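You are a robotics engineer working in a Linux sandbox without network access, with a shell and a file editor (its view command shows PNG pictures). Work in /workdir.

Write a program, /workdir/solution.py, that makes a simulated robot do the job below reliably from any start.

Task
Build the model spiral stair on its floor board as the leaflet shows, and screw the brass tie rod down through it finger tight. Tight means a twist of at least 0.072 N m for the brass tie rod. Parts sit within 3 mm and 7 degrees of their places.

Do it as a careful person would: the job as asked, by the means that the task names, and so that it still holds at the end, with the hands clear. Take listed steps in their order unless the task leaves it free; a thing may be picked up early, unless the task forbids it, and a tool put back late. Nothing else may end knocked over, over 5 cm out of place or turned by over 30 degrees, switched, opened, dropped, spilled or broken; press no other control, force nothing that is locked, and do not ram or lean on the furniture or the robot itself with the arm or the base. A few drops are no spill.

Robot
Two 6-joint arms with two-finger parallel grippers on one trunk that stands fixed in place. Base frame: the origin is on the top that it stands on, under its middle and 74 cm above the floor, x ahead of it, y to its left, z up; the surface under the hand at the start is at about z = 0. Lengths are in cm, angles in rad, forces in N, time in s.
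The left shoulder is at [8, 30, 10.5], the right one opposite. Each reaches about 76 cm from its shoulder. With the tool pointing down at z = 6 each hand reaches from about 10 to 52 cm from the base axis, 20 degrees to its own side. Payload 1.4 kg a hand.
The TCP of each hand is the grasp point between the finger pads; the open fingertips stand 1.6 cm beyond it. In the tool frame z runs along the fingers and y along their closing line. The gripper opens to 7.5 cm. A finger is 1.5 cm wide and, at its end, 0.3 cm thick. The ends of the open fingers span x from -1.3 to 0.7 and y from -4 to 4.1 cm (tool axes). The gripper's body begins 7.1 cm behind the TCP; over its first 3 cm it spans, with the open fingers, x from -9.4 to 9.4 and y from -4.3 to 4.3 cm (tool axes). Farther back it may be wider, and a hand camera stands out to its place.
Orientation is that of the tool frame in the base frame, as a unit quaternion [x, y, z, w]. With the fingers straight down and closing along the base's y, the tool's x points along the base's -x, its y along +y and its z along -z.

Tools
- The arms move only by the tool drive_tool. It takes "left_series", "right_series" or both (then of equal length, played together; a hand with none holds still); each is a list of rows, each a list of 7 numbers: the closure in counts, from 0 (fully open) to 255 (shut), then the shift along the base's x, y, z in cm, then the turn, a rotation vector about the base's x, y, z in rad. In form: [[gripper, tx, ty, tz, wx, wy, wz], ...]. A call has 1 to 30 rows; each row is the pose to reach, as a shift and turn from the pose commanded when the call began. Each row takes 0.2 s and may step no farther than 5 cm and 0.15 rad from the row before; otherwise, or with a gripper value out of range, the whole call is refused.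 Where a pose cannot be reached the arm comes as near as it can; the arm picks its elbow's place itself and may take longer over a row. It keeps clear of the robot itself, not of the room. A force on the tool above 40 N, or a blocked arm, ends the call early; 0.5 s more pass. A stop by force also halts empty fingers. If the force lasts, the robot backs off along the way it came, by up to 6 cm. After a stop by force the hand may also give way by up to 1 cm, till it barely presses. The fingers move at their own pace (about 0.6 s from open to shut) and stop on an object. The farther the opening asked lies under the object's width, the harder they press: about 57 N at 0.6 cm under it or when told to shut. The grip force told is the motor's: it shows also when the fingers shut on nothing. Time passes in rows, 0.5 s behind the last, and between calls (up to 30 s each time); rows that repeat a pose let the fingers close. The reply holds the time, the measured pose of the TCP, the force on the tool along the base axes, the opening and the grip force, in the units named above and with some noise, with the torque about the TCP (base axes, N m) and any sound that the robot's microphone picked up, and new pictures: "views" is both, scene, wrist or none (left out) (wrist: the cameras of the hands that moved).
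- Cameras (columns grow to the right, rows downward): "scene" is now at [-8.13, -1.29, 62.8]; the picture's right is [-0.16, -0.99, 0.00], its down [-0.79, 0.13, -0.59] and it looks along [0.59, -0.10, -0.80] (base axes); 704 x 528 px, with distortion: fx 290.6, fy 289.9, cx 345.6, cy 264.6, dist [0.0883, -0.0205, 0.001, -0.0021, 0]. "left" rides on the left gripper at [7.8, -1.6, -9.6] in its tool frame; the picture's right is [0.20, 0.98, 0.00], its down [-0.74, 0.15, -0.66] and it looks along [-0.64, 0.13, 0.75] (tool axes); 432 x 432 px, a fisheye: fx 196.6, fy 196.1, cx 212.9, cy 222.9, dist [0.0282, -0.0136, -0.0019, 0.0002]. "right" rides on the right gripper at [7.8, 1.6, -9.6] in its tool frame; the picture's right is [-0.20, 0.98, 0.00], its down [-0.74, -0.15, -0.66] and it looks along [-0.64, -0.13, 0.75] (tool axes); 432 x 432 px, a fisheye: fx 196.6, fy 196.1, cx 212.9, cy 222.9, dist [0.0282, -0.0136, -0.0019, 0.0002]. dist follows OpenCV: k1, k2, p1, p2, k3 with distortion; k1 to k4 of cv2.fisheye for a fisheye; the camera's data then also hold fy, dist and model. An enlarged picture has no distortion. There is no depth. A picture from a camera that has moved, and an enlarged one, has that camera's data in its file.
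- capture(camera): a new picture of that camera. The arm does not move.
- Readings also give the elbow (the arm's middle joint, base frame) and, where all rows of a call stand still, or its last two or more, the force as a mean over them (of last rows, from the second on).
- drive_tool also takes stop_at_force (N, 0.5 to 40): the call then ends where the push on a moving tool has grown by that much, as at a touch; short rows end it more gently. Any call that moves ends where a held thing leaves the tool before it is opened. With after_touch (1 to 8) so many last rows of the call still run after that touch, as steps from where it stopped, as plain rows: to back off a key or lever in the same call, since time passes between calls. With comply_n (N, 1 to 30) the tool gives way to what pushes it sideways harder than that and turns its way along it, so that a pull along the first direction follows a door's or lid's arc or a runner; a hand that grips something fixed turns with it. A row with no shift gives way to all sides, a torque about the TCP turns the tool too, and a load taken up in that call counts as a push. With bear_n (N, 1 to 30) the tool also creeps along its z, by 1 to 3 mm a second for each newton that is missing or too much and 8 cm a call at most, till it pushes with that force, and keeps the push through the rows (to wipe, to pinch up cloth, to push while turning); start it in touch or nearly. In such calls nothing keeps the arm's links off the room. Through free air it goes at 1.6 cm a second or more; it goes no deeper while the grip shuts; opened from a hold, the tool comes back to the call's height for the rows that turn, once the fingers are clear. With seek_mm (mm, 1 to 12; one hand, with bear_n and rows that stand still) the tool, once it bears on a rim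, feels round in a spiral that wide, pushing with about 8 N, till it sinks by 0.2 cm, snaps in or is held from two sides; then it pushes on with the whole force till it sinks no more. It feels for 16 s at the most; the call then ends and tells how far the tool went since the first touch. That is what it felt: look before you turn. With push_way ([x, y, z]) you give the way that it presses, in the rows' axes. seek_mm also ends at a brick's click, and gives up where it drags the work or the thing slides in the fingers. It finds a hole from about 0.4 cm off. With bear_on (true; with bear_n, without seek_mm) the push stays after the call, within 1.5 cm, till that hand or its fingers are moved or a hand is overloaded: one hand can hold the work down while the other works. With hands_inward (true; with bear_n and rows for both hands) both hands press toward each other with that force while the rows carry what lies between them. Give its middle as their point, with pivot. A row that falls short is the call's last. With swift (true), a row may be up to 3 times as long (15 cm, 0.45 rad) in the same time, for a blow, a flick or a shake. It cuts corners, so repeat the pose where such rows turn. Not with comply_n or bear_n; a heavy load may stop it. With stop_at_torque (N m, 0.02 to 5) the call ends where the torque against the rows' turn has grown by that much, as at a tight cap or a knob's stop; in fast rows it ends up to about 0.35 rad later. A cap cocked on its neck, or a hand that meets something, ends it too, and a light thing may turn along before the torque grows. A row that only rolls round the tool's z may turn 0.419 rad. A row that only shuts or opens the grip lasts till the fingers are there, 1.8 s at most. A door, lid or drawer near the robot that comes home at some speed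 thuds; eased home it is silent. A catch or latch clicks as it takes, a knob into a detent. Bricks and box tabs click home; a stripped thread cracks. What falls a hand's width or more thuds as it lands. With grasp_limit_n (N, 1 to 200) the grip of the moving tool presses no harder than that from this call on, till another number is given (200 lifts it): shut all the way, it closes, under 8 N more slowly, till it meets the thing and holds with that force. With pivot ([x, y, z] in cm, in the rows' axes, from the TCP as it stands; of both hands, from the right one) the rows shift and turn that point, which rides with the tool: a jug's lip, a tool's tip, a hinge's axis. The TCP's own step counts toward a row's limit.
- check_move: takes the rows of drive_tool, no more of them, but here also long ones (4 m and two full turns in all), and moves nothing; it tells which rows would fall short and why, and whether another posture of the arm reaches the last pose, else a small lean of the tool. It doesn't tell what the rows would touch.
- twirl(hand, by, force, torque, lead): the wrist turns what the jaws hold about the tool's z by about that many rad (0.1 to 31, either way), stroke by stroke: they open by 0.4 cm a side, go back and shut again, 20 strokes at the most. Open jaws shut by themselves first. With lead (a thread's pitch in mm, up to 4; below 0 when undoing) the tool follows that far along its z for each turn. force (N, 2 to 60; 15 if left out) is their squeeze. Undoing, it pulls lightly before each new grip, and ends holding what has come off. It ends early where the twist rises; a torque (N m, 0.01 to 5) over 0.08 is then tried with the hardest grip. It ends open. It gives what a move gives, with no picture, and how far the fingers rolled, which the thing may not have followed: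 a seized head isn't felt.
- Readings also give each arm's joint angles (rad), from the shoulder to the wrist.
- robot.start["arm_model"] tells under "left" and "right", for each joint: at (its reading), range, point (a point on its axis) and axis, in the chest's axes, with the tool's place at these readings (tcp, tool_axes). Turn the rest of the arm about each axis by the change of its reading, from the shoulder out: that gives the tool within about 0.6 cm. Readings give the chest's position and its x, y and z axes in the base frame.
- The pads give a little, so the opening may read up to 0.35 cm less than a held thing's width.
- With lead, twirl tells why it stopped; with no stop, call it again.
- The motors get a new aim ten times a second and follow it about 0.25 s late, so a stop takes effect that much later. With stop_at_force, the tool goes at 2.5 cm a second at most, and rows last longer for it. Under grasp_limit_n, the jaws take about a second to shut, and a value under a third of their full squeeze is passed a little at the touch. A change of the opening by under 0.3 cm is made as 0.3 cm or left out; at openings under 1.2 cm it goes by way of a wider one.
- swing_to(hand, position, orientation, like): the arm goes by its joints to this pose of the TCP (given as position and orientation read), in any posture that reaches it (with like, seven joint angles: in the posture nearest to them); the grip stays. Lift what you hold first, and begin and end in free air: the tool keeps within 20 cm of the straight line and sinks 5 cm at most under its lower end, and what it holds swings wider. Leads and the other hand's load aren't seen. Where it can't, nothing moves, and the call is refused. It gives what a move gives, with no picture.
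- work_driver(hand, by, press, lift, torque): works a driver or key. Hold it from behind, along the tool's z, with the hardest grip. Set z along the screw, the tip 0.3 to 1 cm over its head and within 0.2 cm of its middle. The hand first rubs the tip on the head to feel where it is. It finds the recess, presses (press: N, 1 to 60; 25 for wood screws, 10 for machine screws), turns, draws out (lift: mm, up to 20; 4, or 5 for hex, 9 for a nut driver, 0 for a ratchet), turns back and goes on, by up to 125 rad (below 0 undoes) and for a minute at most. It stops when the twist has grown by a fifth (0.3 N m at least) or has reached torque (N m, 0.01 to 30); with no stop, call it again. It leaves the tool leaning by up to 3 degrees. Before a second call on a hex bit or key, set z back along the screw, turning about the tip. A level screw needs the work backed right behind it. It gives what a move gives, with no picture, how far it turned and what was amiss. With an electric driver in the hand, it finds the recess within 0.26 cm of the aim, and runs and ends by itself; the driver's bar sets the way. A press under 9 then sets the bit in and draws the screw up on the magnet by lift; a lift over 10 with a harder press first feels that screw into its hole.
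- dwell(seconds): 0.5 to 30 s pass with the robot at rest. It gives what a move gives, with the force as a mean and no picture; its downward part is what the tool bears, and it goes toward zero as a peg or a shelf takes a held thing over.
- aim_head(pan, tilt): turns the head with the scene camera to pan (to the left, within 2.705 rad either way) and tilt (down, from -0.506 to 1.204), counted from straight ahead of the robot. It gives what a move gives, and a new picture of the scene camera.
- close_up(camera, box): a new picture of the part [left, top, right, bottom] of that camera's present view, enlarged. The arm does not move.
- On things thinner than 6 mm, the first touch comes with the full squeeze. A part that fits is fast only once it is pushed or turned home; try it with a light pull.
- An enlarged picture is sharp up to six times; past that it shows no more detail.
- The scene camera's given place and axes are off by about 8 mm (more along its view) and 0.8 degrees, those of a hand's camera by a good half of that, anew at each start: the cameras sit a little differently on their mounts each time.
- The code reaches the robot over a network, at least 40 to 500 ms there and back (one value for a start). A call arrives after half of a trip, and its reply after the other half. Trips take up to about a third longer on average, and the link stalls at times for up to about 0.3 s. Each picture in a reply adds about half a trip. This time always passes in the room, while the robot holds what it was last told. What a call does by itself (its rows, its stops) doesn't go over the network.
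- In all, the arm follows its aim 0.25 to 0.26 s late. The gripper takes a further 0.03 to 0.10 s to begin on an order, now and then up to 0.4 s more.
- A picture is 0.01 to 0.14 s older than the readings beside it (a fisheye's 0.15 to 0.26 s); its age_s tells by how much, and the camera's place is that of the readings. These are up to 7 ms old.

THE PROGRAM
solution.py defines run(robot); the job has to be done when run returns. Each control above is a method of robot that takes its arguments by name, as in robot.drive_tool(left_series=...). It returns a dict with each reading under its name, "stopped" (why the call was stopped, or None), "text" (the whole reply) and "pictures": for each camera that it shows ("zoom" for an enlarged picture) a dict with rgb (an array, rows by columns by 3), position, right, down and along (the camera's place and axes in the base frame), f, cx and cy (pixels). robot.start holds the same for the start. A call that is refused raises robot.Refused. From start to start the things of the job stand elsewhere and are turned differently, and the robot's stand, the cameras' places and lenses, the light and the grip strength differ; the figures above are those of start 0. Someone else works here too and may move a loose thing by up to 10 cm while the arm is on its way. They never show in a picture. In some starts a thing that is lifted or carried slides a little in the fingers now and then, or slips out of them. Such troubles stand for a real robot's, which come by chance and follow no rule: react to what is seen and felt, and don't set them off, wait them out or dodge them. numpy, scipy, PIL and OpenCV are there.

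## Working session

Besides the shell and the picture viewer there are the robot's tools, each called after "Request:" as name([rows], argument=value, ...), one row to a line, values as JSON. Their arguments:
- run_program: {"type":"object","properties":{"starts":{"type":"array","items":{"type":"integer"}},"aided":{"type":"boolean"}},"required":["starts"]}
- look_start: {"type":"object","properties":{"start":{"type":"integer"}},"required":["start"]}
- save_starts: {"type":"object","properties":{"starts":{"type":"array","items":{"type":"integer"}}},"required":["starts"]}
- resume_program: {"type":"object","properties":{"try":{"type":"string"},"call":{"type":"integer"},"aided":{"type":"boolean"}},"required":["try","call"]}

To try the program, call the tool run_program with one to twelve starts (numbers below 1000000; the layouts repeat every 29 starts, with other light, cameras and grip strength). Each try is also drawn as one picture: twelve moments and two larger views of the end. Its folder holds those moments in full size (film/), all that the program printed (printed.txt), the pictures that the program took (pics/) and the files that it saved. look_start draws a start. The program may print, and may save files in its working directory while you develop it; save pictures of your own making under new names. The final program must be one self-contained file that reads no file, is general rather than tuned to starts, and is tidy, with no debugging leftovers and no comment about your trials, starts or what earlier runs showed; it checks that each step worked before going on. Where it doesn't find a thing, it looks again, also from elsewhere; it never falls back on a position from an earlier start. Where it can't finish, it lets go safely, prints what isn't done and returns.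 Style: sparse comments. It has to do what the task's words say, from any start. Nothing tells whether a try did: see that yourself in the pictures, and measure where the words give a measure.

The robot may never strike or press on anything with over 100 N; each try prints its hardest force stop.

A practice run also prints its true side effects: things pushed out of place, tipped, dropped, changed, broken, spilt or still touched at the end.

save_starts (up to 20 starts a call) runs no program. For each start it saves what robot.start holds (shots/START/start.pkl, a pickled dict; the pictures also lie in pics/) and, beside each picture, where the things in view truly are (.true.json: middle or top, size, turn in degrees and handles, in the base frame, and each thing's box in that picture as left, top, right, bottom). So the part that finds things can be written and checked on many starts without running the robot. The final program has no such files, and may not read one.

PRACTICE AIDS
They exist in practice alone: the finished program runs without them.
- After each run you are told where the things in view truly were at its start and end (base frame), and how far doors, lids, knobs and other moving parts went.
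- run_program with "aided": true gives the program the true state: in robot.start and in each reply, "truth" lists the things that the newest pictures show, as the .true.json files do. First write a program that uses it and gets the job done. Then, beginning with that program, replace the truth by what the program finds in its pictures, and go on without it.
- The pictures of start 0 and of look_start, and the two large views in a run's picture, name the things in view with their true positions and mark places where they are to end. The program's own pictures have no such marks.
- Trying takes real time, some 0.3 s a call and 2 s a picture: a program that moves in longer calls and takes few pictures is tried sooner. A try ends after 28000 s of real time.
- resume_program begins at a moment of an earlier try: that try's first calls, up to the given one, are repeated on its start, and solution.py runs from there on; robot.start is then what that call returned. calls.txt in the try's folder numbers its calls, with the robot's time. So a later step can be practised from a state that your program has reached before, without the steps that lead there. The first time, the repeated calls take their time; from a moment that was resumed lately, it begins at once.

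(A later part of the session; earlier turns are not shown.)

Request:
run_program(starts=[116,117,118,119,120,121,122,123,124,125,126,127])

```text
start 116: the program ran to its end; ended at 1079 s after 697 calls; force stops 0; side effects: none; picture: runs/044_start116/film.png
truly, at the start (base frame, cm): stair floor board middle [32.5, -8.0, 3.2], turned -90.0 degrees; stair tread middle [44.3, 15.2, 3.3], turned -130.0 degrees; stair tread middle [15.7, -24.9, 3.3], turned -155.0 degrees; stair tread middle [34.1, 8.7, 3.3], turned 165.0 degrees; stair tread middle [23.8, 8.8, 3.3], turned 57.0 degrees; stair tread middle [17.0, 18.1, 3.3], turned -55.0 degrees; stair tread middle [42.8, -29.6, 3.3], turned 51.0 degrees; stair tread middle [17.2, -9.2, 3.3], turned -127.0 degrees; stair tread middle [26.7, -26.8, 3.3], turned 8.0 degrees; stair tread middle [33.4, 23.6, 3.3], turned -114.0 degrees; stair landing middle [47.1, -1.9, 3.4], turned -101.0 degrees; brass tie rod middle [25.4, 19.1, 9.6], turned 90.0 degrees; fire log pack middle [35.0, 35.0, 0.9], turned -82.0 degrees; brick panel pack middle [24.5, 35.0, 0.8], turned -10.0 degrees; brown card box right lid wing middle [32.5, 45.9, 0.2], turned to 0.0 degrees (shut 90.0, open 0.0); brown card box right back ear middle [23.8, 44.8, 0.2], turned to 0.0 degrees (shut 90.0, open 0.0)
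truly, at the end (base frame, cm): stair floor board middle [32.4, -8.1, 3.2], turned -89.0 degrees; stair tread middle [29.8, -8.1, 8.0], turned -179.0 degrees; stair tread middle [32.4, -10.7, 12.5], turned -90.0 degrees; stair tread middle [30.1, -6.8, 6.5], turned 151.0 degrees; stair tread middle [35.0, -8.1, 17.0], turned -1.0 degrees; stair tread middle [30.2, -9.4, 9.5], turned -149.0 degrees; stair tread middle [34.7, -6.9, 18.5], turned 29.0 degrees; stair tread middle [31.1, -10.4, 11.0], turned -120.0 degrees; stair tread middle [34.6, -9.4, 15.5], turned -31.0 degrees; stair tread middle [33.7, -10.3, 14.0], turned -60.0 degrees; stair landing middle [32.2, -4.9, 20.0], turned 58.0 degrees; brass tie rod middle [32.4, -8.1, 11.3], turned 55.0 degrees; brown card box back wall middle [23.8, 55.0, 0.2], turned to -0.0 degrees (shut 90.0, open 0.0); brown card box middle [14.8, 55.0, 0.2], turned -90.0 degrees; brown card box right back ear middle [23.8, 44.8, 0.2], turned to 0.0 degrees (shut 90.0, open 0.0); brown card box lid middle [32.3, 55.0, 0.2], turned to -0.0 degrees (shut 90.0, open 0.0)
truly, parts that move: brown card box right lid wing turns from 90 (shut) to 0 (open) degrees: 0 at the start, 0 to 0 on the way, 0 at the end; brown card box right back ear turns from 90 (shut) to 0 (open) degrees: 0 at the start, 0 to 0 on the way, 0 at the end; brown card box back wall turns from 90 (shut) to 0 (open) degrees: -0 at the start, -0 to -0 on the way, -0 at the end; brown card box lid turns from 90 (shut) to 0 (open) degrees: -0 at the start, -0 to -0 on the way, -0 at the end; brown card box right side turns from 90 (shut) to 0 (open) degrees: -0 at the start, -0 to -0 on the way, -0 at the end
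None
real 2649 cpu 123 stack 10 tight True []

start 117: the program ran to its end; ended at 1052 s after 691 calls; force stops 0; side effects: none; picture: runs/044_start117/film.png
truly, at the start (base frame, cm): stair floor board middle [34.3, 4.5, 3.2], turned -96.0 degrees; stair tread middle [15.9, 17.3, 3.3], turned -27.0 degrees; stair tread middle [44.2, 33.5, 3.3], turned 93.0 degrees; stair tread middle [20.5, 27.8, 3.3], turned -159.0 degrees; stair tread middle [42.5, 22.4, 3.3], turned -67.0 degrees; stair tread middle [18.5, 3.6, 3.3], turned -156.0 degrees; stair tread middle [32.8, 25.0, 3.3], turned 71.0 degrees; stair tread middle [15.8, -9.5, 3.3], turned -126.0 degrees; stair tread middle [22.4, 46.3, 3.3], turned 158.0 degrees; stair landing middle [40.4, -12.4, 3.4], turned -91.0 degrees; brass tie rod middle [25.4, 39.1, 9.6], turned 90.0 degrees; red doll t-shirt middle [35.8, -37.8, 2.0], its own corners (two of the hem, then the upper outer ends) [[31.4, -35.7, 0.1], [34.6, -36.1, 0.2], [29.6, -34.8, 0.3], [38.9, -43.2, 0.1]], the middle of its top edge [36.6, -30.9, 0.2], 28% lying open; leaflet middle [62.4, 14.0, 13.3], turned -90.0 degrees; fire log pack middle [35.0, 55.0, 0.9], turned -82.0 degrees; brick panel pack middle [24.5, 55.0, 0.8], turned -10.0 degrees; brown card box right lid wing middle [32.5, 65.9, 0.2], turned to 0.0 degrees (shut 90.0, open 0.0)
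truly, at the end (base frame, cm): stair floor board middle [34.2, 4.5, 3.2], turned -95.0 degrees; stair tread middle [33.9, 1.9, 12.5], turned -95.0 degrees; stair tread middle [35.3, 2.1, 14.0], turned -65.0 degrees; stair tread middle [32.0, 6.0, 6.5], turned 145.0 degrees; stair tread middle [31.8, 3.4, 9.5], turned -155.0 degrees; stair tread middle [36.3, 3.0, 15.5], turned -35.0 degrees; stair tread middle [31.6, 4.7, 8.0], turned 175.0 degrees; stair tread middle [36.4, 5.7, 18.5], turned 29.0 degrees; stair tread middle [32.7, 2.3, 11.0], turned -125.0 degrees; stair tread middle [36.8, 4.3, 17.0], turned -3.0 degrees; stair landing middle [33.8, 7.6, 20.0], turned 61.0 degrees; brass tie rod middle [34.2, 4.5, 11.3], turned 78.0 degrees; brick panel pack middle [24.5, 55.0, 0.8], turned -10.0 degrees; brown card box right back ear middle [23.8, 64.8, 0.2], turned to 0.0 degrees (shut 90.0, open 0.0); fire log pack middle [35.0, 55.0, 0.9], turned -82.0 degrees; brown card box right side middle [14.8, 64.8, 0.2], turned to -0.0 degrees (shut 90.0, open 0.0)
truly, parts that move: brown card box right lid wing turns from 90 (shut) to 0 (open) degrees: 0 at the start, 0 to 0 on the way, 0 at the end; brown card box right back ear turns from 90 (shut) to 0 (open) degrees: 0 at the start, 0 to 0 on the way, 0 at the end; brown card box right side turns from 90 (shut) to 0 (open) degrees: -0 at the start, -0 to -0 on the way, -0 at the end
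None
real 2916 cpu 123 stack 10 tight True []

start 118: the program ran to its end; ended at 1082 s after 718 calls; force stops 0; side effects: none; picture: runs/044_start118/film.png
truly, at the start (base frame, cm): stair floor board middle [32.5, -8.0, 3.2], turned -90.0 degrees; stair tread middle [13.0, 12.2, 3.3], turned -64.0 degrees; stair tread middle [9.5, -13.0, 3.3], turned 67.0 degrees; stair tread middle [34.0, 26.0, 3.3], turned -7.0 degrees; stair tread middle [31.0, -23.2, 3.3], turned -49.0 degrees; stair tread middle [26.3, 9.4, 3.3], turned 59.0 degrees; stair tread middle [17.5, -11.5, 3.3], turned 105.0 degrees; stair tread middle [26.2, 26.3, 3.3], turned -90.0 degrees; stair tread middle [46.8, 2.4, 3.3], turned -89.0 degrees; stair tread middle [46.7, -8.3, 3.3], turned -62.0 degrees; stair landing middle [40.6, 13.5, 3.4], turned 7.0 degrees; brass tie rod middle [25.4, 19.1, 9.6], turned 90.0 degrees; fire log pack middle [35.0, 35.0, 0.9], turned -82.0 degrees; brick panel pack middle [24.5, 35.0, 0.8], turned -10.0 degrees; brown card box right lid wing middle [32.5, 45.9, 0.2], turned to 0.0 degrees (shut 90.0, open 0.0); brown card box right back ear middle [23.8, 44.8, 0.2], turned to 0.0 degrees (shut 90.0, open 0.0)
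truly, at the end (base frame, cm): stair floor board middle [32.6, -8.0, 3.2], turned -90.0 degrees; stair tread middle [30.4, -6.7, 6.5], turned 150.0 degrees; stair tread middle [34.9, -6.8, 18.5], turned 28.0 degrees; stair tread middle [34.9, -9.3, 15.5], turned -31.0 degrees; stair tread middle [30.0, -8.0, 8.0], turned 180.0 degrees; stair tread middle [35.2, -8.1, 17.0], turned -1.0 degrees; stair tread middle [30.4, -9.3, 9.5], turned -150.0 degrees; stair tread middle [31.3, -10.3, 11.0], turned -120.0 degrees; stair tread middle [33.9, -10.3, 14.0], turned -60.0 degrees; stair tread middle [32.6, -10.6, 12.5], turned -91.0 degrees; stair landing middle [32.3, -4.8, 20.0], turned 59.0 degrees; brass tie rod middle [32.6, -8.0, 11.3], turned 83.0 degrees; brown card box back wall middle [23.8, 55.0, 0.2], turned to -0.0 degrees (shut 90.0, open 0.0); brown card box middle [14.8, 55.0, 0.2], turned -90.0 degrees; brown card box right back ear middle [23.8, 44.8, 0.2], turned to 0.0 degrees (shut 90.0, open 0.0); red doll t-shirt middle [35.8, -57.8, 2.0], its own corners (two of the hem, then the upper outer ends) [[31.4, -55.7, 0.1], [34.6, -56.1, 0.2], [29.6, -54.8, 0.3], [38.9, -63.2, 0.1]], the middle of its top edge [36.6, -50.9, 0.2], 28% lying open
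truly, parts that move: brown card box right lid wing turns from 90 (shut) to 0 (open) degrees: 0 at the start, 0 to 0 on the way, 0 at the end; brown card box right back ear turns from 90 (shut) to 0 (open) degrees: 0 at the start, 0 to 0 on the way, 0 at the end; brown card box back wall turns from 90 (shut) to 0 (open) degrees: -0 at the start, -0 to -0 on the way, -0 at the end; brown card box lid turns from 90 (shut) to 0 (open) degrees: -0 at the start, -0 to -0 on the way, -0 at the end
None
real 2461 cpu 106 stack 10 tight True []

start 119: the program ran to its end; ended at 1131 s after 752 calls; force stops 0; side effects: none; picture: runs/044_start119/film.png
truly, at the start (base frame, cm): stair floor board middle [35.0, -8.5, 3.2], turned -89.0 degrees; stair tread middle [7.5, -4.2, 3.3], turned 90.0 degrees; stair tread middle [17.8, 1.3, 3.3], turned -120.0 degrees; stair tread middle [15.7, 15.0, 3.3], turned -158.0 degrees; stair tread middle [10.9, -15.5, 3.3], turned 161.0 degrees; stair tread middle [31.1, -27.6, 3.3], turned -91.0 degrees; stair tread middle [36.0, -37.9, 3.3], turned -97.0 degrees; stair tread middle [38.7, -22.4, 3.3], turned 14.0 degrees; stair tread middle [48.2, 5.7, 3.3], turned 105.0 degrees; stair tread middle [39.7, 10.1, 3.3], turned -65.0 degrees; stair landing middle [49.4, -27.6, 3.4], turned -117.0 degrees; brass tie rod middle [25.4, 19.1, 9.6], turned 90.0 degrees; fire log pack middle [35.0, 35.0, 0.9], turned -82.0 degrees; brick panel pack middle [24.5, 35.0, 0.8], turned -10.0 degrees; brown card box right lid wing middle [32.5, 45.9, 0.2], turned to 0.0 degrees (shut 90.0, open 0.0); brown card box right back ear middle [23.8, 44.8, 0.2], turned to 0.0 degrees (shut 90.0, open 0.0)
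truly, at the end (base frame, cm): stair floor board middle [35.0, -8.6, 3.2], turned -89.0 degrees; stair tread middle [37.2, -7.3, 18.5], turned 30.0 degrees; stair tread middle [32.7, -9.9, 9.5], turned -149.0 degrees; stair tread middle [32.4, -8.6, 8.0], turned -179.0 degrees; stair tread middle [37.6, -8.6, 17.0], turned 0.0 degrees; stair tread middle [35.0, -11.2, 12.5], turned -90.0 degrees; stair tread middle [37.2, -9.9, 15.5], turned -31.0 degrees; stair tread middle [36.3, -10.8, 14.0], turned -60.0 degrees; stair tread middle [32.7, -7.3, 6.5], turned 151.0 degrees; stair tread middle [33.7, -10.8, 11.0], turned -119.0 degrees; stair landing middle [34.5, -5.4, 20.0], turned 62.0 degrees; brass tie rod middle [35.0, -8.6, 11.3], turned -43.0 degrees; brown card box back wall middle [23.8, 55.0, 0.2], turned to -0.0 degrees (shut 90.0, open 0.0); brown card box middle [14.8, 55.0, 0.2], turned -90.0 degrees; red doll t-shirt middle [35.8, -57.8, 2.0], its own corners (two of the hem, then the upper outer ends) [[31.4, -55.7, 0.1], [34.6, -56.1, 0.2], [29.6, -54.8, 0.3], [38.9, -63.2, 0.1]], the middle of its top edge [36.6, -50.9, 0.2], 28% lying open; brown card box right back ear middle [23.8, 44.8, 0.2], turned to 0.0 degrees (shut 90.0, open 0.0)
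truly, parts that move: brown card box right lid wing turns from 90 (shut) to 0 (open) degrees: 0 at the start, 0 to 0 on the way, 0 at the end; brown card box right back ear turns from 90 (shut) to 0 (open) degrees: 0 at the start, 0 to 0 on the way, 0 at the end; brown card box back wall turns from 90 (shut) to 0 (open) degrees: -0 at the start, -0 to -0 on the way, -0 at the end; brown card box lid turns from 90 (shut) to 0 (open) degrees: -0 at the start, -0 to -0 on the way, -0 at the end; brown card box right side turns from 90 (shut) to 0 (open) degrees: -0 at the start, -0 to -0 on the way, -0 at the end
None
real 2545 cpu 114 stack 10 tight True ['stopped in row 6 (right hand): the held thing left']

start 120: the program ran to its end; ended at 1174 s after 772 calls; force stops 0; side effects: none; picture: runs/044_start120/film.png
truly, at the start (base frame, cm): stair floor board middle [32.5, 12.0, 3.2], turned -90.0 degrees; stair tread middle [45.2, 28.3, 3.3], turned -20.0 degrees; stair tread middle [16.8, -2.8, 3.3], turned -174.0 degrees; stair tread middle [5.1, 11.6, 3.3], turned -174.0 degrees; stair tread middle [32.1, -3.9, 3.3], turned 130.0 degrees; stair tread middle [14.7, 13.9, 3.3], turned -13.0 degrees; stair tread middle [39.5, -16.5, 3.3], turned -121.0 degrees; stair tread middle [47.6, 5.9, 3.3], turned 119.0 degrees; stair tread middle [19.1, 5.4, 3.3], turned -102.0 degrees; stair tread middle [30.5, 30.1, 3.3], turned -20.0 degrees; stair landing middle [50.0, -5.6, 3.4], turned -96.0 degrees; brass tie rod middle [25.4, 39.1, 9.6], turned 90.0 degrees; red doll t-shirt middle [35.8, -37.8, 2.0], its own corners (two of the hem, then the upper outer ends) [[31.4, -35.7, 0.1], [34.6, -36.1, 0.2], [29.6, -34.8, 0.3], [38.9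, -43.2, 0.1]], the middle of its top edge [36.6, -30.9, 0.2], 28% lying open; leaflet middle [62.4, 14.0, 13.3], turned -90.0 degrees; fire log pack middle [35.0, 55.0, 0.9], turned -82.0 degrees; brick panel pack middle [24.5, 55.0, 0.8], turned -10.0 degrees
truly, at the end (base frame, cm): stair floor board middle [32.5, 12.0, 3.2], turned -90.0 degrees; stair tread middle [32.5, 9.4, 12.5], turned -90.0 degrees; stair tread middle [33.8, 9.7, 14.0], turned -60.0 degrees; stair tread middle [34.7, 10.6, 15.5], turned -31.0 degrees; stair tread middle [30.3, 13.3, 6.5], turned 150.0 degrees; stair tread middle [35.1, 11.9, 17.0], turned -1.0 degrees; stair tread middle [29.9, 12.0, 8.0], turned 180.0 degrees; stair tread middle [34.7, 13.2, 18.5], turned 29.0 degrees; stair tread middle [30.2, 10.7, 9.5], turned -150.0 degrees; stair tread middle [31.2, 9.7, 11.0], turned -120.0 degrees; stair landing middle [32.2, 15.2, 20.0], turned 59.0 degrees; brass tie rod middle [32.5, 12.0, 11.3], turned 45.0 degrees; brick panel pack middle [24.5, 55.0, 0.8], turned -10.0 degrees; fire log pack middle [35.0, 55.0, 0.9], turned -82.0 degrees; brown card box right back ear middle [23.8, 64.8, 0.2], turned to 0.0 degrees (shut 90.0, open 0.0); brown card box right side middle [14.8, 64.8, 0.2], turned to -0.0 degrees (shut 90.0, open 0.0)
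truly, parts that move: brown card box right back ear turns from 90 (shut) to 0 (open) degrees: 0 at the start, 0 to 0 on the way, 0 at the end; brown card box right side turns from 90 (shut) to 0 (open) degrees: -0 at the start, -0 to -0 on the way, -0 at the end; brown card box right lid wing turns from 90 (shut) to 0 (open) degrees: 0 at the start, 0 to 0 on the way, 0 at the end
None
real 2507 cpu 139 stack 10 tight True ['stopped in row 8 (left hand): the held thing left ', 'stopped in row 6 (left hand): the held thing left ']

start 121: the program ran to its end; ended at 1121 s after 760 calls; force stops 0; side effects: none; picture: runs/044_start121/film.png
truly, at the start (base frame, cm): stair floor board middle [27.6, -9.7, 3.2], turned -85.0 degrees; stair tread middle [44.0, -14.8, 3.3], turned 50.0 degrees; stair tread middle [23.2, -32.1, 3.3], turned -150.0 degrees; stair tread middle [17.1, 11.6, 3.3], turned 106.0 degrees; stair tread middle [23.5, -24.5, 3.3], turned -161.0 degrees; stair tread middle [25.2, 9.0, 3.3], turned -154.0 degrees; stair tread middle [43.4, 3.4, 3.3], turned 80.0 degrees; stair tread middle [37.1, 6.6, 3.3], turned 80.0 degrees; stair tread middle [35.0, -33.2, 3.3], turned 149.0 degrees; stair tread middle [8.5, 13.2, 3.3], turned -165.0 degrees; stair landing middle [49.7, -30.2, 3.4], turned -93.0 degrees; brass tie rod middle [25.4, 19.1, 9.6], turned 90.0 degrees; fire log pack middle [35.0, 35.0, 0.9], turned -82.0 degrees; brick panel pack middle [24.5, 35.0, 0.8], turned -10.0 degrees; brown card box right lid wing middle [32.5, 45.9, 0.2], turned to 0.0 degrees (shut 90.0, open 0.0); brown card box right back ear middle [23.8, 44.8, 0.2], turned to 0.0 degrees (shut 90.0, open 0.0)
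truly, at the end (base frame, cm): stair floor board middle [27.5, -9.7, 3.2], turned -85.0 degrees; stair tread middle [29.0, -11.8, 14.0], turned -56.0 degrees; stair tread middle [26.4, -12.0, 11.0], turned -115.0 degrees; stair tread middle [29.8, -10.8, 15.5], turned -26.0 degrees; stair tread middle [25.4, -11.2, 9.5], turned -145.0 degrees; stair tread middle [25.1, -8.6, 6.5], turned 155.0 degrees; stair tread middle [30.1, -9.5, 17.0], turned 4.0 degrees; stair tread middle [24.9, -9.9, 8.0], turned -175.0 degrees; stair tread middle [27.7, -12.3, 12.5], turned -85.0 degrees; stair tread middle [29.7, -8.2, 18.5], turned 33.0 degrees; stair landing middle [27.0, -6.5, 20.0], turned 63.0 degrees; brass tie rod middle [27.5, -9.7, 11.3], turned 61.0 degrees; brown card box back wall middle [23.8, 55.0, 0.2], turned to -0.0 degrees (shut 90.0, open 0.0); brown card box right back ear middle [23.8, 44.8, 0.2], turned to 0.0 degrees (shut 90.0, open 0.0); brown card box middle [14.8, 55.0, 0.2], turned -90.0 degrees; brown card box lid middle [32.3, 55.0, 0.2], turned to -0.0 degrees (shut 90.0, open 0.0)
truly, parts that move: brown card box right lid wing turns from 90 (shut) to 0 (open) degrees: 0 at the start, 0 to 0 on the way, 0 at the end; brown card box right back ear turns from 90 (shut) to 0 (open) degrees: 0 at the start, 0 to 0 on the way, 0 at the end; brown card box back wall turns from 90 (shut) to 0 (open) degrees: -0 at the start, -0 to -0 on the way, -0 at the end; brown card box lid turns from 90 (shut) to 0 (open) degrees: -0 at the start, -0 to -0 on the way, -0 at the end
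None
real 2589 cpu 104 stack 10 tight True []

start 122: the program ran to its end; ended at 1083 s after 726 calls; force stops 0; side effects: none; picture: runs/044_start122/film.png
truly, at the start (base frame, cm): stair floor board middle [32.3, 15.0, 3.2], turned -87.0 degrees; stair tread middle [18.1, 42.5, 3.3], turned 31.0 degrees; stair tread middle [14.2, -4.2, 3.3], turned -56.0 degrees; stair tread middle [13.3, 14.4, 3.3], turned -74.0 degrees; stair tread middle [23.4, -12.5, 3.3], turned 104.0 degrees; stair tread middle [47.4, 11.7, 3.3], turned -103.0 degrees; stair tread middle [16.7, 24.0, 3.3], turned 117.0 degrees; stair tread middle [44.8, 32.2, 3.3], turned -82.0 degrees; stair tread middle [28.2, 0.1, 3.3], turned 27.0 degrees; stair tread middle [33.2, 33.8, 3.3], turned -177.0 degrees; stair landing middle [42.9, -12.0, 3.4], turned -100.0 degrees; brass tie rod middle [25.4, 39.1, 9.6], turned 90.0 degrees; red doll t-shirt middle [35.8, -37.8, 2.0], its own corners (two of the hem, then the upper outer ends) [[31.4, -35.7, 0.1], [34.6, -36.1, 0.2], [29.6, -34.8, 0.3], [38.9, -43.2, 0.1]], the middle of its top edge [36.6, -30.9, 0.2], 28% lying open; leaflet middle [62.6, 14.6, 13.3], turned -90.0 degrees; fire log pack middle [35.0, 55.0, 0.9], turned -82.0 degrees; brick panel pack middle [24.5, 55.0, 0.8], turned -10.0 degrees
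truly, at the end (base frame, cm): stair floor board middle [32.2, 15.1, 3.2], turned -87.0 degrees; stair tread middle [32.3, 12.5, 12.5], turned -89.0 degrees; stair tread middle [34.5, 16.4, 18.4], turned 29.0 degrees; stair tread middle [33.6, 12.9, 14.0], turned -59.0 degrees; stair tread middle [30.0, 13.7, 9.5], turned -148.0 degrees; stair tread middle [34.5, 13.8, 15.5], turned -30.0 degrees; stair tread middle [31.0, 12.8, 11.0], turned -118.0 degrees; stair tread middle [29.6, 15.0, 8.0], turned -177.0 degrees; stair tread middle [34.8, 15.1, 16.9], turned 0.0 degrees; stair tread middle [29.9, 16.3, 6.5], turned 153.0 degrees; stair landing middle [31.9, 18.3, 20.0], turned 59.0 degrees; brass tie rod middle [32.2, 15.1, 11.3], turned -78.0 degrees; brick panel pack middle [24.5, 55.0, 0.8], turned -10.0 degrees; fire log pack middle [35.0, 55.0, 0.9], turned -82.0 degrees; brown card box right back ear middle [23.8, 64.8, 0.2], turned to 0.0 degrees (shut 90.0, open 0.0); brown card box right side middle [14.8, 64.8, 0.2], turned to -0.0 degrees (shut 90.0, open 0.0)
truly, parts that move: brown card box right back ear turns from 90 (shut) to 0 (open) degrees: 0 at the start, 0 to 0 on the way, 0 at the end; brown card box right side turns from 90 (shut) to 0 (open) degrees: -0 at the start, -0 to -0 on the way, -0 at the end; brown card box right lid wing turns from 90 (shut) to 0 (open) degrees: 0 at the start, 0 to 0 on the way, 0 at the end
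None
real 2516 cpu 129 stack 10 tight True []

start 123: the program ran to its end; ended at 1531 s after 1104 calls; force stops 0; side effects: none; picture: runs/044_start123/film.png
truly, at the start (base frame, cm): stair floor board middle [30.6, -11.7, 3.2], turned -90.0 degrees; stair tread middle [14.1, -21.6, 3.3], turned -159.0 degrees; stair tread middle [22.1, -38.2, 3.3], turned -60.0 degrees; stair tread middle [3.8, 12.7, 3.3], turned 103.0 degrees; stair tread middle [7.7, -12.3, 3.3], turned 173.0 degrees; stair tread middle [38.0, 20.9, 3.3], turned -25.0 degrees; stair tread middle [26.5, -27.7, 3.3], turned 99.0 degrees; stair tread middle [13.7, -2.5, 3.3], turned 86.0 degrees; stair tread middle [31.4, 9.1, 3.3], turned 78.0 degrees; stair tread middle [22.0, 5.2, 3.3], turned 110.0 degrees; stair landing middle [44.6, -27.9, 3.4], turned 171.0 degrees; brass tie rod middle [20.4, 19.1, 9.6], turned 90.0 degrees; fire log pack middle [30.0, 35.0, 0.9], turned -82.0 degrees; brown card box right lid wing middle [27.5, 45.9, 0.2], turned to 0.0 degrees (shut 90.0, open 0.0); brick panel pack middle [19.5, 35.0, 0.8], turned -10.0 degrees; leaflet middle [56.4, 48.5, 13.3], turned -90.0 degrees
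truly, at the end (base frame, cm): stair floor board middle [30.6, -11.7, 3.2], turned -90.0 degrees; stair tread middle [29.4, -14.0, 10.9], turned -120.0 degrees; stair tread middle [33.3, -11.7, 16.9], turned 0.0 degrees; stair tread middle [3.8, 12.7, 3.3], turned 103.0 degrees; stair tread middle [28.0, -11.8, 8.0], turned -180.0 degrees; stair tread middle [30.7, -14.4, 12.4], turned -90.0 degrees; stair tread middle [28.4, -10.5, 6.5], turned 150.0 degrees; stair tread middle [33.0, -13.0, 15.4], turned -30.0 degrees; stair tread middle [32.0, -14.0, 13.9], turned -60.0 degrees; stair tread middle [28.4, -13.1, 9.5], turned -150.0 degrees; stair landing middle [44.6, -27.9, 3.4], turned 171.0 degrees; brass tie rod middle [20.4, 19.1, 9.6], turned 90.0 degrees; brown card box lid middle [27.3, 55.0, 0.2], turned to -0.0 degrees (shut 90.0, open 0.0); brown card box back wall middle [18.8, 55.0, 0.2], turned to -0.0 degrees (shut 90.0, open 0.0); brown card box right lid wing middle [27.5, 45.9, 0.2], turned to 0.0 degrees (shut 90.0, open 0.0); brown card box right back ear middle [18.8, 44.8, 0.2], turned to 0.0 degrees (shut 90.0, open 0.0)
truly, parts that move: brown card box right lid wing turns from 90 (shut) to 0 (open) degrees: 0 at the start, 0 to 0 on the way, 0 at the end; brown card box lid turns from 90 (shut) to 0 (open) degrees: -0 at the start, -0 to -0 on the way, -0 at the end; brown card box back wall turns from 90 (shut) to 0 (open) degrees: -0 at the start, -0 to -0 on the way, -0 at the end; brown card box right back ear turns from 90 (shut) to 0 (open) degrees: 0 at the start, 0 to 0 on the way, 0 at the end
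ERR KeyboardInterrupt()
real 2302 cpu 396 stack 8 tight False ['a tread is gone', 'no tread is to be seen', 'no tread is to be seen', 'a tread is gone', 'no tread is to be seen', 'no tread is to be seen', 'a tread is gone', 'a tread is gone', 'no tread is to be seen']

start 124: the program ran to its end; ended at 1210 s after 740 calls; force stops 0; side effects: none; picture: runs/044_start124/film.png
truly, at the start (base frame, cm): stair floor board middle [30.8, -8.4, 3.2], turned -87.0 degrees; stair tread middle [15.9, 21.7, 3.3], turned 101.0 degrees; stair tread middle [15.6, -25.5, 3.3], turned -34.0 degrees; stair tread middle [47.3, 1.6, 3.3], turned 147.0 degrees; stair tread middle [37.6, 9.4, 3.3], turned 79.0 degrees; stair tread middle [46.4, -9.9, 3.3], turned -118.0 degrees; stair tread middle [35.8, -25.6, 3.3], turned -90.0 degrees; stair tread middle [41.8, 19.8, 3.3], turned 139.0 degrees; stair tread middle [43.7, -23.7, 3.3], turned -64.0 degrees; stair tread middle [21.3, 8.3, 3.3], turned -38.0 degrees; stair landing middle [26.3, -31.4, 3.4], turned 36.0 degrees; brass tie rod middle [25.4, 19.1, 9.6], turned 90.0 degrees; fire log pack middle [35.0, 35.0, 0.9], turned -82.0 degrees; brick panel pack middle [24.5, 35.0, 0.8], turned -10.0 degrees; brown card box right lid wing middle [32.5, 45.9, 0.2], turned to 0.0 degrees (shut 90.0, open 0.0); brown card box right back ear middle [23.8, 44.8, 0.2], turned to 0.0 degrees (shut 90.0, open 0.0)
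truly, at the end (base frame, cm): stair floor board middle [30.9, -8.4, 3.2], turned -87.0 degrees; stair tread middle [33.1, -7.0, 18.5], turned 31.0 degrees; stair tread middle [33.4, -8.3, 17.0], turned 1.0 degrees; stair tread middle [28.3, -8.5, 8.0], turned -177.0 degrees; stair tread middle [33.1, -9.6, 15.5], turned -28.0 degrees; stair tread middle [28.7, -9.8, 9.5], turned -147.0 degrees; stair tread middle [31.0, -11.0, 12.5], turned -88.0 degrees; stair tread middle [28.6, -7.2, 6.5], turned 153.0 degrees; stair tread middle [29.6, -10.7, 11.0], turned -118.0 degrees; stair tread middle [32.2, -10.6, 14.0], turned -58.0 degrees; stair landing middle [30.4, -5.2, 20.0], turned 62.0 degrees; brass tie rod middle [30.9, -8.4, 11.3], turned 101.0 degrees; brown card box back wall middle [23.8, 55.0, 0.2], turned to -0.0 degrees (shut 90.0, open 0.0); brown card box middle [14.8, 55.0, 0.2], turned -90.0 degrees; brown card box right back ear middle [23.8, 44.8, 0.2], turned to 0.0 degrees (shut 90.0, open 0.0); brown card box lid middle [32.3, 55.0, 0.2], turned to -0.0 degrees (shut 90.0, open 0.0)
truly, parts that move: brown card box right lid wing turns from 90 (shut) to 0 (open) degrees: 0 at the start, 0 to 0 on the way, 0 at the end; brown card box right back ear turns from 90 (shut) to 0 (open) degrees: 0 at the start, 0 to 0 on the way, 0 at the end; brown card box back wall turns from 90 (shut) to 0 (open) degrees: -0 at the start, -0 to -0 on the way, -0 at the end; brown card box lid turns from 90 (shut) to 0 (open) degrees: -0 at the start, -0 to -0 on the way, -0 at the end; brown card box right side turns from 90 (shut) to 0 (open) degrees: -0 at the start, -0 to -0 on the way, -0 at the end
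None
real 2721 cpu 154 stack 10 tight True []

start 125: the program ran to its end; ended at 1316 s after 811 calls; force stops 0; side effects: none; picture: runs/044_start125/film.png
truly, at the start (base frame, cm): stair floor board middle [31.1, -9.3, 3.2], turned -88.0 degrees; stair tread middle [26.2, 8.7, 3.3], turned 179.0 degrees; stair tread middle [20.1, -28.9, 3.3], turned 88.0 degrees; stair tread middle [15.8, -16.3, 3.3], turned -61.0 degrees; stair tread middle [46.0, -16.9, 3.3], turned -15.0 degrees; stair tread middle [15.2, 16.3, 3.3], turned 65.0 degrees; stair tread middle [31.6, -33.6, 3.3], turned -36.0 degrees; stair tread middle [45.0, 5.5, 3.3], turned 5.0 degrees; stair tread middle [33.3, -24.8, 3.3], turned -20.0 degrees; stair tread middle [41.9, 15.7, 3.3], turned -74.0 degrees; stair landing middle [48.6, -28.1, 3.4], turned -112.0 degrees; brass tie rod middle [25.4, 19.1, 9.6], turned 90.0 degrees; fire log pack middle [35.0, 35.0, 0.9], turned -82.0 degrees; brick panel pack middle [24.5, 35.0, 0.8], turned -10.0 degrees; brown card box right lid wing middle [32.5, 45.9, 0.2], turned to 0.0 degrees (shut 90.0, open 0.0); brown card box right back ear middle [23.8, 44.8, 0.2], turned to 0.0 degrees (shut 90.0, open 0.0)
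truly, at the end (base frame, cm): stair floor board middle [30.9, -9.4, 3.2], turned -87.0 degrees; stair tread middle [28.3, -9.6, 8.0], turned -177.0 degrees; stair tread middle [28.7, -10.9, 9.5], turned -147.0 degrees; stair tread middle [29.7, -11.7, 11.0], turned -117.0 degrees; stair tread middle [28.6, -8.3, 6.5], turned 153.0 degrees; stair tread middle [33.5, -9.2, 17.0], turned 5.0 degrees; stair tread middle [33.0, -7.9, 18.5], turned 37.0 degrees; stair tread middle [33.2, -10.6, 15.5], turned -26.0 degrees; stair tread middle [32.4, -11.6, 14.0], turned -56.0 degrees; stair tread middle [31.0, -12.0, 12.5], turned -87.0 degrees; stair landing middle [30.1, -6.3, 20.0], turned 69.0 degrees; brass tie rod middle [30.9, -9.4, 11.3], turned 62.0 degrees; brown card box back wall middle [23.8, 55.0, 0.2], turned to -0.0 degrees (shut 90.0, open 0.0); brown card box middle [14.8, 55.0, 0.2], turned -90.0 degrees; red doll t-shirt middle [35.8, -57.8, 2.0], its own corners (two of the hem, then the upper outer ends) [[31.4, -55.7, 0.1], [34.6, -56.1, 0.2], [29.6, -54.8, 0.3], [38.9, -63.2, 0.1]], the middle of its top edge [36.6, -50.9, 0.2], 28% lying open; brown card box right back ear middle [23.8, 44.8, 0.2], turned to 0.0 degrees (shut 90.0, open 0.0)
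truly, parts that move: brown card box right lid wing turns from 90 (shut) to 0 (open) degrees: 0 at the start, 0 to 0 on the way, 0 at the end; brown card box right back ear turns from 90 (shut) to 0 (open) degrees: 0 at the start, 0 to 0 on the way, 0 at the end; brown card box back wall turns from 90 (shut) to 0 (open) degrees: -0 at the start, -0 to -0 on the way, -0 at the end; brown card box lid turns from 90 (shut) to 0 (open) degrees: -0 at the start, -0 to -0 on the way, -0 at the end
None
real 2915 cpu 126 stack 10 tight True ['stopped in row 6 (right hand): the held thing left', 'stopped in row 10 (right hand): the held thing lef']

start 126: the program ran to its end; ended at 1259 s after 704 calls; force stops 0; side effects: none; picture: runs/044_start126/film.png
truly, at the start (base frame, cm): stair floor board middle [21.4, 12.1, 3.2], turned -176.0 degrees; stair tread middle [21.6, 29.1, 3.3], turned -49.0 degrees; stair tread middle [21.1, -2.2, 3.3], turned 149.0 degrees; stair tread middle [38.1, 18.0, 3.3], turned 40.0 degrees; stair tread middle [43.0, 8.6, 3.3], turned 103.0 degrees; stair tread middle [41.3, 39.6, 3.3], turned 114.0 degrees; stair tread middle [35.5, -11.4, 3.3], turned -113.0 degrees; stair tread middle [45.7, 28.3, 3.3], turned 8.0 degrees; stair tread middle [26.6, -13.4, 3.3], turned -55.0 degrees; stair tread middle [15.1, 47.6, 3.3], turned -79.0 degrees; stair landing middle [46.1, -3.2, 3.4], turned 76.0 degrees; brass tie rod middle [25.4, 39.1, 9.6], turned 90.0 degrees; red doll t-shirt middle [35.8, -37.8, 2.0], its own corners (two of the hem, then the upper outer ends) [[31.4, -35.7, 0.1], [34.6, -36.1, 0.2], [29.6, -34.8, 0.3], [38.9, -43.2, 0.1]], the middle of its top edge [36.6, -30.9, 0.2], 28% lying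 open; leaflet middle [61.9, 16.1, 13.3], turned -89.0 degrees; fire log pack middle [35.0, 55.0, 0.9], turned -82.0 degrees; brick panel pack middle [24.5, 55.0, 0.8], turned -10.0 degrees
truly, at the end (base frame, cm): stair floor board middle [21.4, 12.1, 3.2], turned -176.0 degrees; stair tread middle [19.3, 10.6, 14.0], turned -146.0 degrees; stair tread middle [20.0, 14.3, 9.5], turned 124.0 degrees; stair tread middle [19.1, 13.2, 11.0], turned 154.0 degrees; stair tread middle [18.8, 11.9, 12.5], turned -176.0 degrees; stair tread middle [22.6, 14.5, 6.5], turned 64.0 degrees; stair tread middle [20.3, 9.8, 15.5], turned -116.0 degrees; stair tread middle [22.8, 10.0, 18.5], turned -56.0 degrees; stair tread middle [21.6, 9.5, 17.0], turned -86.0 degrees; stair tread middle [21.2, 14.7, 8.0], turned 94.0 degrees; stair landing middle [24.5, 12.7, 20.0], turned -26.0 degrees; brass tie rod middle [21.4, 12.1, 11.3], turned 32.0 degrees; brick panel pack middle [24.5, 55.0, 0.8], turned -10.0 degrees; brown card box right back ear middle [23.8, 64.8, 0.2], turned to 0.0 degrees (shut 90.0, open 0.0); fire log pack middle [35.0, 55.0, 0.9], turned -82.0 degrees; brown card box right side middle [14.8, 64.8, 0.2], turned to -0.0 degrees (shut 90.0, open 0.0)
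truly, parts that move: brown card box right back ear turns from 90 (shut) to 0 (open) degrees: 0 at the start, 0 to 0 on the way, 0 at the end; brown card box right side turns from 90 (shut) to 0 (open) degrees: -0 at the start, -0 to -0 on the way, -0 at the end; brown card box right lid wing turns from 90 (shut) to 0 (open) degrees: 0 at the start, 0 to 0 on the way, 0 at the end; brown card box right front ear turns from 90 (shut) to 0 (open) degrees: -0 at the start, -0 to -0 on the way, -0 at the end
None
real 2717 cpu 110 stack 10 tight True []

start 127: the program ran to its end; ended at 1395 s after 744 calls; force stops 0; side effects: none; picture: runs/044_start127/film.png
truly, at the start (base frame, cm): stair floor board middle [32.5, -8.0, 3.2], turned -90.0 degrees; stair tread middle [42.9, 21.2, 3.3], turned 34.0 degrees; stair tread middle [17.8, -14.8, 3.3], turned -178.0 degrees; stair tread middle [31.4, 7.7, 3.3], turned 34.0 degrees; stair tread middle [34.5, -24.9, 3.3], turned 144.0 degrees; stair tread middle [41.5, 9.1, 3.3], turned -4.0 degrees; stair tread middle [32.0, -38.3, 3.3], turned -122.0 degrees; stair tread middle [21.3, 9.4, 3.3], turned 121.0 degrees; stair tread middle [17.2, -26.2, 3.3], turned -36.0 degrees; stair tread middle [16.5, -4.3, 3.3], turned 161.0 degrees; stair landing middle [48.0, -18.1, 3.4], turned -141.0 degrees; brass tie rod middle [25.4, 19.1, 9.6], turned 90.0 degrees; fire log pack middle [35.0, 35.0, 0.9], turned -82.0 degrees; brick panel pack middle [24.5, 35.0, 0.8], turned -10.0 degrees; brown card box right lid wing middle [32.5, 45.9, 0.2], turned to 0.0 degrees (shut 90.0, open 0.0); brown card box right back ear middle [23.8, 44.8, 0.2], turned to 0.0 degrees (shut 90.0, open 0.0)
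truly, at the end (base frame, cm): stair floor board middle [32.5, -8.0, 3.2], turned -90.0 degrees; stair tread middle [33.7, -10.2, 14.0], turned -61.0 degrees; stair tread middle [30.2, -6.7, 6.5], turned 150.0 degrees; stair tread middle [34.6, -9.3, 15.5], turned -31.0 degrees; stair tread middle [29.8, -8.0, 8.0], turned -180.0 degrees; stair tread middle [35.0, -8.0, 17.0], turned -2.0 degrees; stair tread middle [32.4, -10.6, 12.5], turned -90.0 degrees; stair tread middle [30.2, -9.3, 9.5], turned -150.0 degrees; stair tread middle [34.7, -6.7, 18.5], turned 28.0 degrees; stair tread middle [31.1, -10.2, 11.0], turned -120.0 degrees; stair landing middle [32.2, -4.8, 20.0], turned 57.0 degrees; brass tie rod middle [32.5, -8.0, 11.3], turned 63.0 degrees; brown card box back wall middle [23.8, 55.0, 0.2], turned to -0.0 degrees (shut 90.0, open 0.0); brown card box right back ear middle [23.8, 44.8, 0.2], turned to 0.0 degrees (shut 90.0, open 0.0); brown card box middle [14.8, 55.0, 0.2], turned -90.0 degrees; brown card box lid middle [32.3, 55.0, 0.2], turned to -0.0 degrees (shut 90.0, open 0.0)
truly, parts that move: brown card box right lid wing turns from 90 (shut) to 0 (open) degrees: 0 at the start, 0 to 0 on the way, 0 at the end; brown card box right back ear turns from 90 (shut) to 0 (open) degrees: 0 at the start, 0 to 0 on the way, 0 at the end; brown card box back wall turns from 90 (shut) to 0 (open) degrees: -0 at the start, -0 to -0 on the way, -0 at the end; brown card box lid turns from 90 (shut) to 0 (open) degrees: -0 at the start, -0 to -0 on the way, -0 at the end
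None
real 2982 cpu 170 stack 10 tight True []
```

```bash
cd /workdir; for s in 117 125 122; do echo == $s; grep -n "SEATED\|   watch\|RELEASED\|SETBACK" runs/044_start$s/log.txt | cut -c1-170; done
```

```text
== 117
96:[63 73s] SEATED 0 0.099
128:[94 112s] SEATED 1 -0.042
167:[128 155s] SEATED 2 -0.108
212:[165 203s] SEATED 3 -0.353
247:[197 244s] SEATED 4 -0.675
288:[236 292s] SEATED 5 -0.222
331:[273 333s] SEATED 6 -0.099
361:[306 379s] SEATED 7 0.278
400:[341 421s] SEATED 8 0.164
485:[429 554s] SEATED 9 -0.025
501:[444 573s]    watch [34.61  3.13 16.58 53.08  0.34  0.18] 0.899 945
505:[453 581s]    watch [34.61  3.13 16.58 53.09  0.38  0.21] 0.895 926
508:[457 581s]    watch [34.62  3.13 16.56 53.07  0.34  0.21] 0.894 920
520:[465 591s]    watch [34.62  3.13 16.56 53.08  0.34  0.2 ] 0.899 924
532:[473 598s]    watch [34.62  3.13 16.56 53.08  0.34  0.2 ] 0.9 929
539:[482 607s]    watch [34.51  3.13 16.57 52.81 -0.34  0.19] 0.899 915
544:[487 612s]    watch [34.34  2.87 16.56 52.79 -1.14 -1.14] 0.885 889
547:[491 615s]    watch [34.6   3.15 16.55 52.8  -0.03  0.24] 0.91 936
550:[495 620s]    watch [34.51  3.12 16.55 52.68 -0.26  0.32] 0.797 628
555:[500 626s]    watch [34.63  3.06 16.55 52.99  0.25  0.1 ] 0.779 683
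563:[507 635s]    watch [34.59  3.13 16.55 53.    0.1   0.3 ] 0.856 641
571:[514 643s]    watch [34.71  3.09 16.54 53.4   0.88  0.18] 0.858 553
574:[518 646s]    watch [34.71  3.11 16.54 53.45  0.7   0.31] 0.883 260
580:[524 654s]    watch [34.54  3.18 16.58 52.67  0.44  0.43] 0.845 208
581:[524 654s] RELEASED [] []
== 125
108:[68 92s] SEATED 0 0.098
153:[109 153s] SEATED 1 -0.218
221:[163 236s] SEATED 2 -0.191
270:[208 304s] SEATED 3 -0.003
318:[249 366s] SEATED 4 0.045
381:[306 442s] SEATED 5 -0.434
399:[321 466s] SETBACK stopped in row 6 (right hand): the held thing left the tool; the commanded pose is now the measured one send:873 < follow:909 < line:931 < pick:196
465:[370 527s] SEATED 6 0.029
515:[412 583s] SEATED 7 0.119
594:[475 669s] SEATED 8 -0.094
616:[490 696s] SETBACK stopped in row 10 (right hand): the held thing left the tool; the commanded pose is now the measured one send:873 < follow:909 < line:931 < pick:19
663:[537 758s] SEATED 9 -0.022
686:[556 786s]    watch [ 30.4  -10.15  16.6   62.22   0.     0.  ] 0.0 0
690:[565 793s]    watch [ 30.42 -10.14  16.59  62.31   0.59  -0.11] 0.876 780
693:[569 793s]    watch [ 30.44 -10.15  16.58  62.3    0.59  -0.1 ] 0.876 782
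704:[576 804s]    watch [ 30.44 -10.15  16.58  62.3    0.6   -0.09] 0.873 767
711:[581 808s]    watch [ 30.44 -10.15  16.58  62.3    0.61  -0.08] 0.875 765
720:[591 819s]    watch [ 30.27 -10.24  16.58  62.37  -0.22  -0.48] 0.843 721
723:[595 823s]    watch [ 30.41 -10.17  16.57  62.33   0.39  -0.13] 0.873 754
730:[601 830s]    watch [ 30.47 -10.09  16.57  62.31   0.58   0.2 ] 0.864 754
735:[606 836s]    watch [ 30.41 -10.17  16.56  62.3    0.25  -0.21] 0.862 743
740:[611 842s]    watch [ 30.42 -10.16  16.55  62.26   0.4   -0.18] 0.862 730
745:[616 848s]    watch [ 30.37 -10.24  16.55  62.13   0.2   -0.62] 0.844 717
748:[620 852s]    watch [ 30.44 -10.19  16.54  62.22   0.7   -0.07] 0.847 697
756:[627 862s]    watch [ 30.42 -10.19  16.58  62.23   0.8   -0.07] 0.833 664
757:[627 862s] RELEASED [] []
== 122
89:[61 64s] SEATED 0 -0.023
146:[108 125s] SEATED 1 0.082
179:[141 169s] SEATED 2 0.287
223:[179 218s] SEATED 3 0.206
261:[215 266s] SEATED 4 -0.702
294:[248 306s] SEATED 5 -1.125
354:[293 358s] SEATED 6 -0.322
395:[332 404s] SEATED 7 0.192
429:[365 442s] SEATED 8 0.274
520:[439 557s] SEATED 9 0.095
536:[454 574s]    watch [32.67 14.46 16.58 63.4   0.64  0.07] 0.912 982
540:[463 581s]    watch [32.67 14.46 16.58 63.4   0.65  0.07] 0.912 968
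543:[467 581s]    watch [32.68 14.46 16.57 63.39  0.63  0.07] 0.915 973
555:[475 590s]    watch [32.69 14.46 16.57 63.38  0.62  0.1 ] 0.922 980
567:[483 597s]    watch [32.69 14.46 16.57 63.4   0.63  0.08] 0.922 961
579:[491 604s]    watch [32.69 14.46 16.57 63.4   0.63  0.07] 0.924 960
586:[500 613s]    watch [32.68 14.49 16.58 63.18  0.32  1.32] 0.801 835
591:[505 618s]    watch [32.63 14.48 16.56 63.21  0.35  0.07] 0.921 955
594:[509 622s]    watch [32.61 14.43 16.54 63.19  0.25 -0.05] 0.897 939
597:[513 626s]    watch [32.68 14.37 16.53 63.65  0.48 -0.27] 0.897 819
605:[520 634s]    watch [32.75 14.43 16.53 63.65  0.73 -0.03] 0.868 506
608:[524 637s]    watch [32.74 14.34 16.52 63.49  0.02 -0.5 ] 0.799 251
611:[528 641s]    watch [32.7  14.39 16.52 63.41 -0.61 -0.34] 0.786 94
617:[534 648s]    watch [32.66 14.37 16.58 63.44 -0.45 -0.21] 0.761 90
618:[534 648s] RELEASED None []
```

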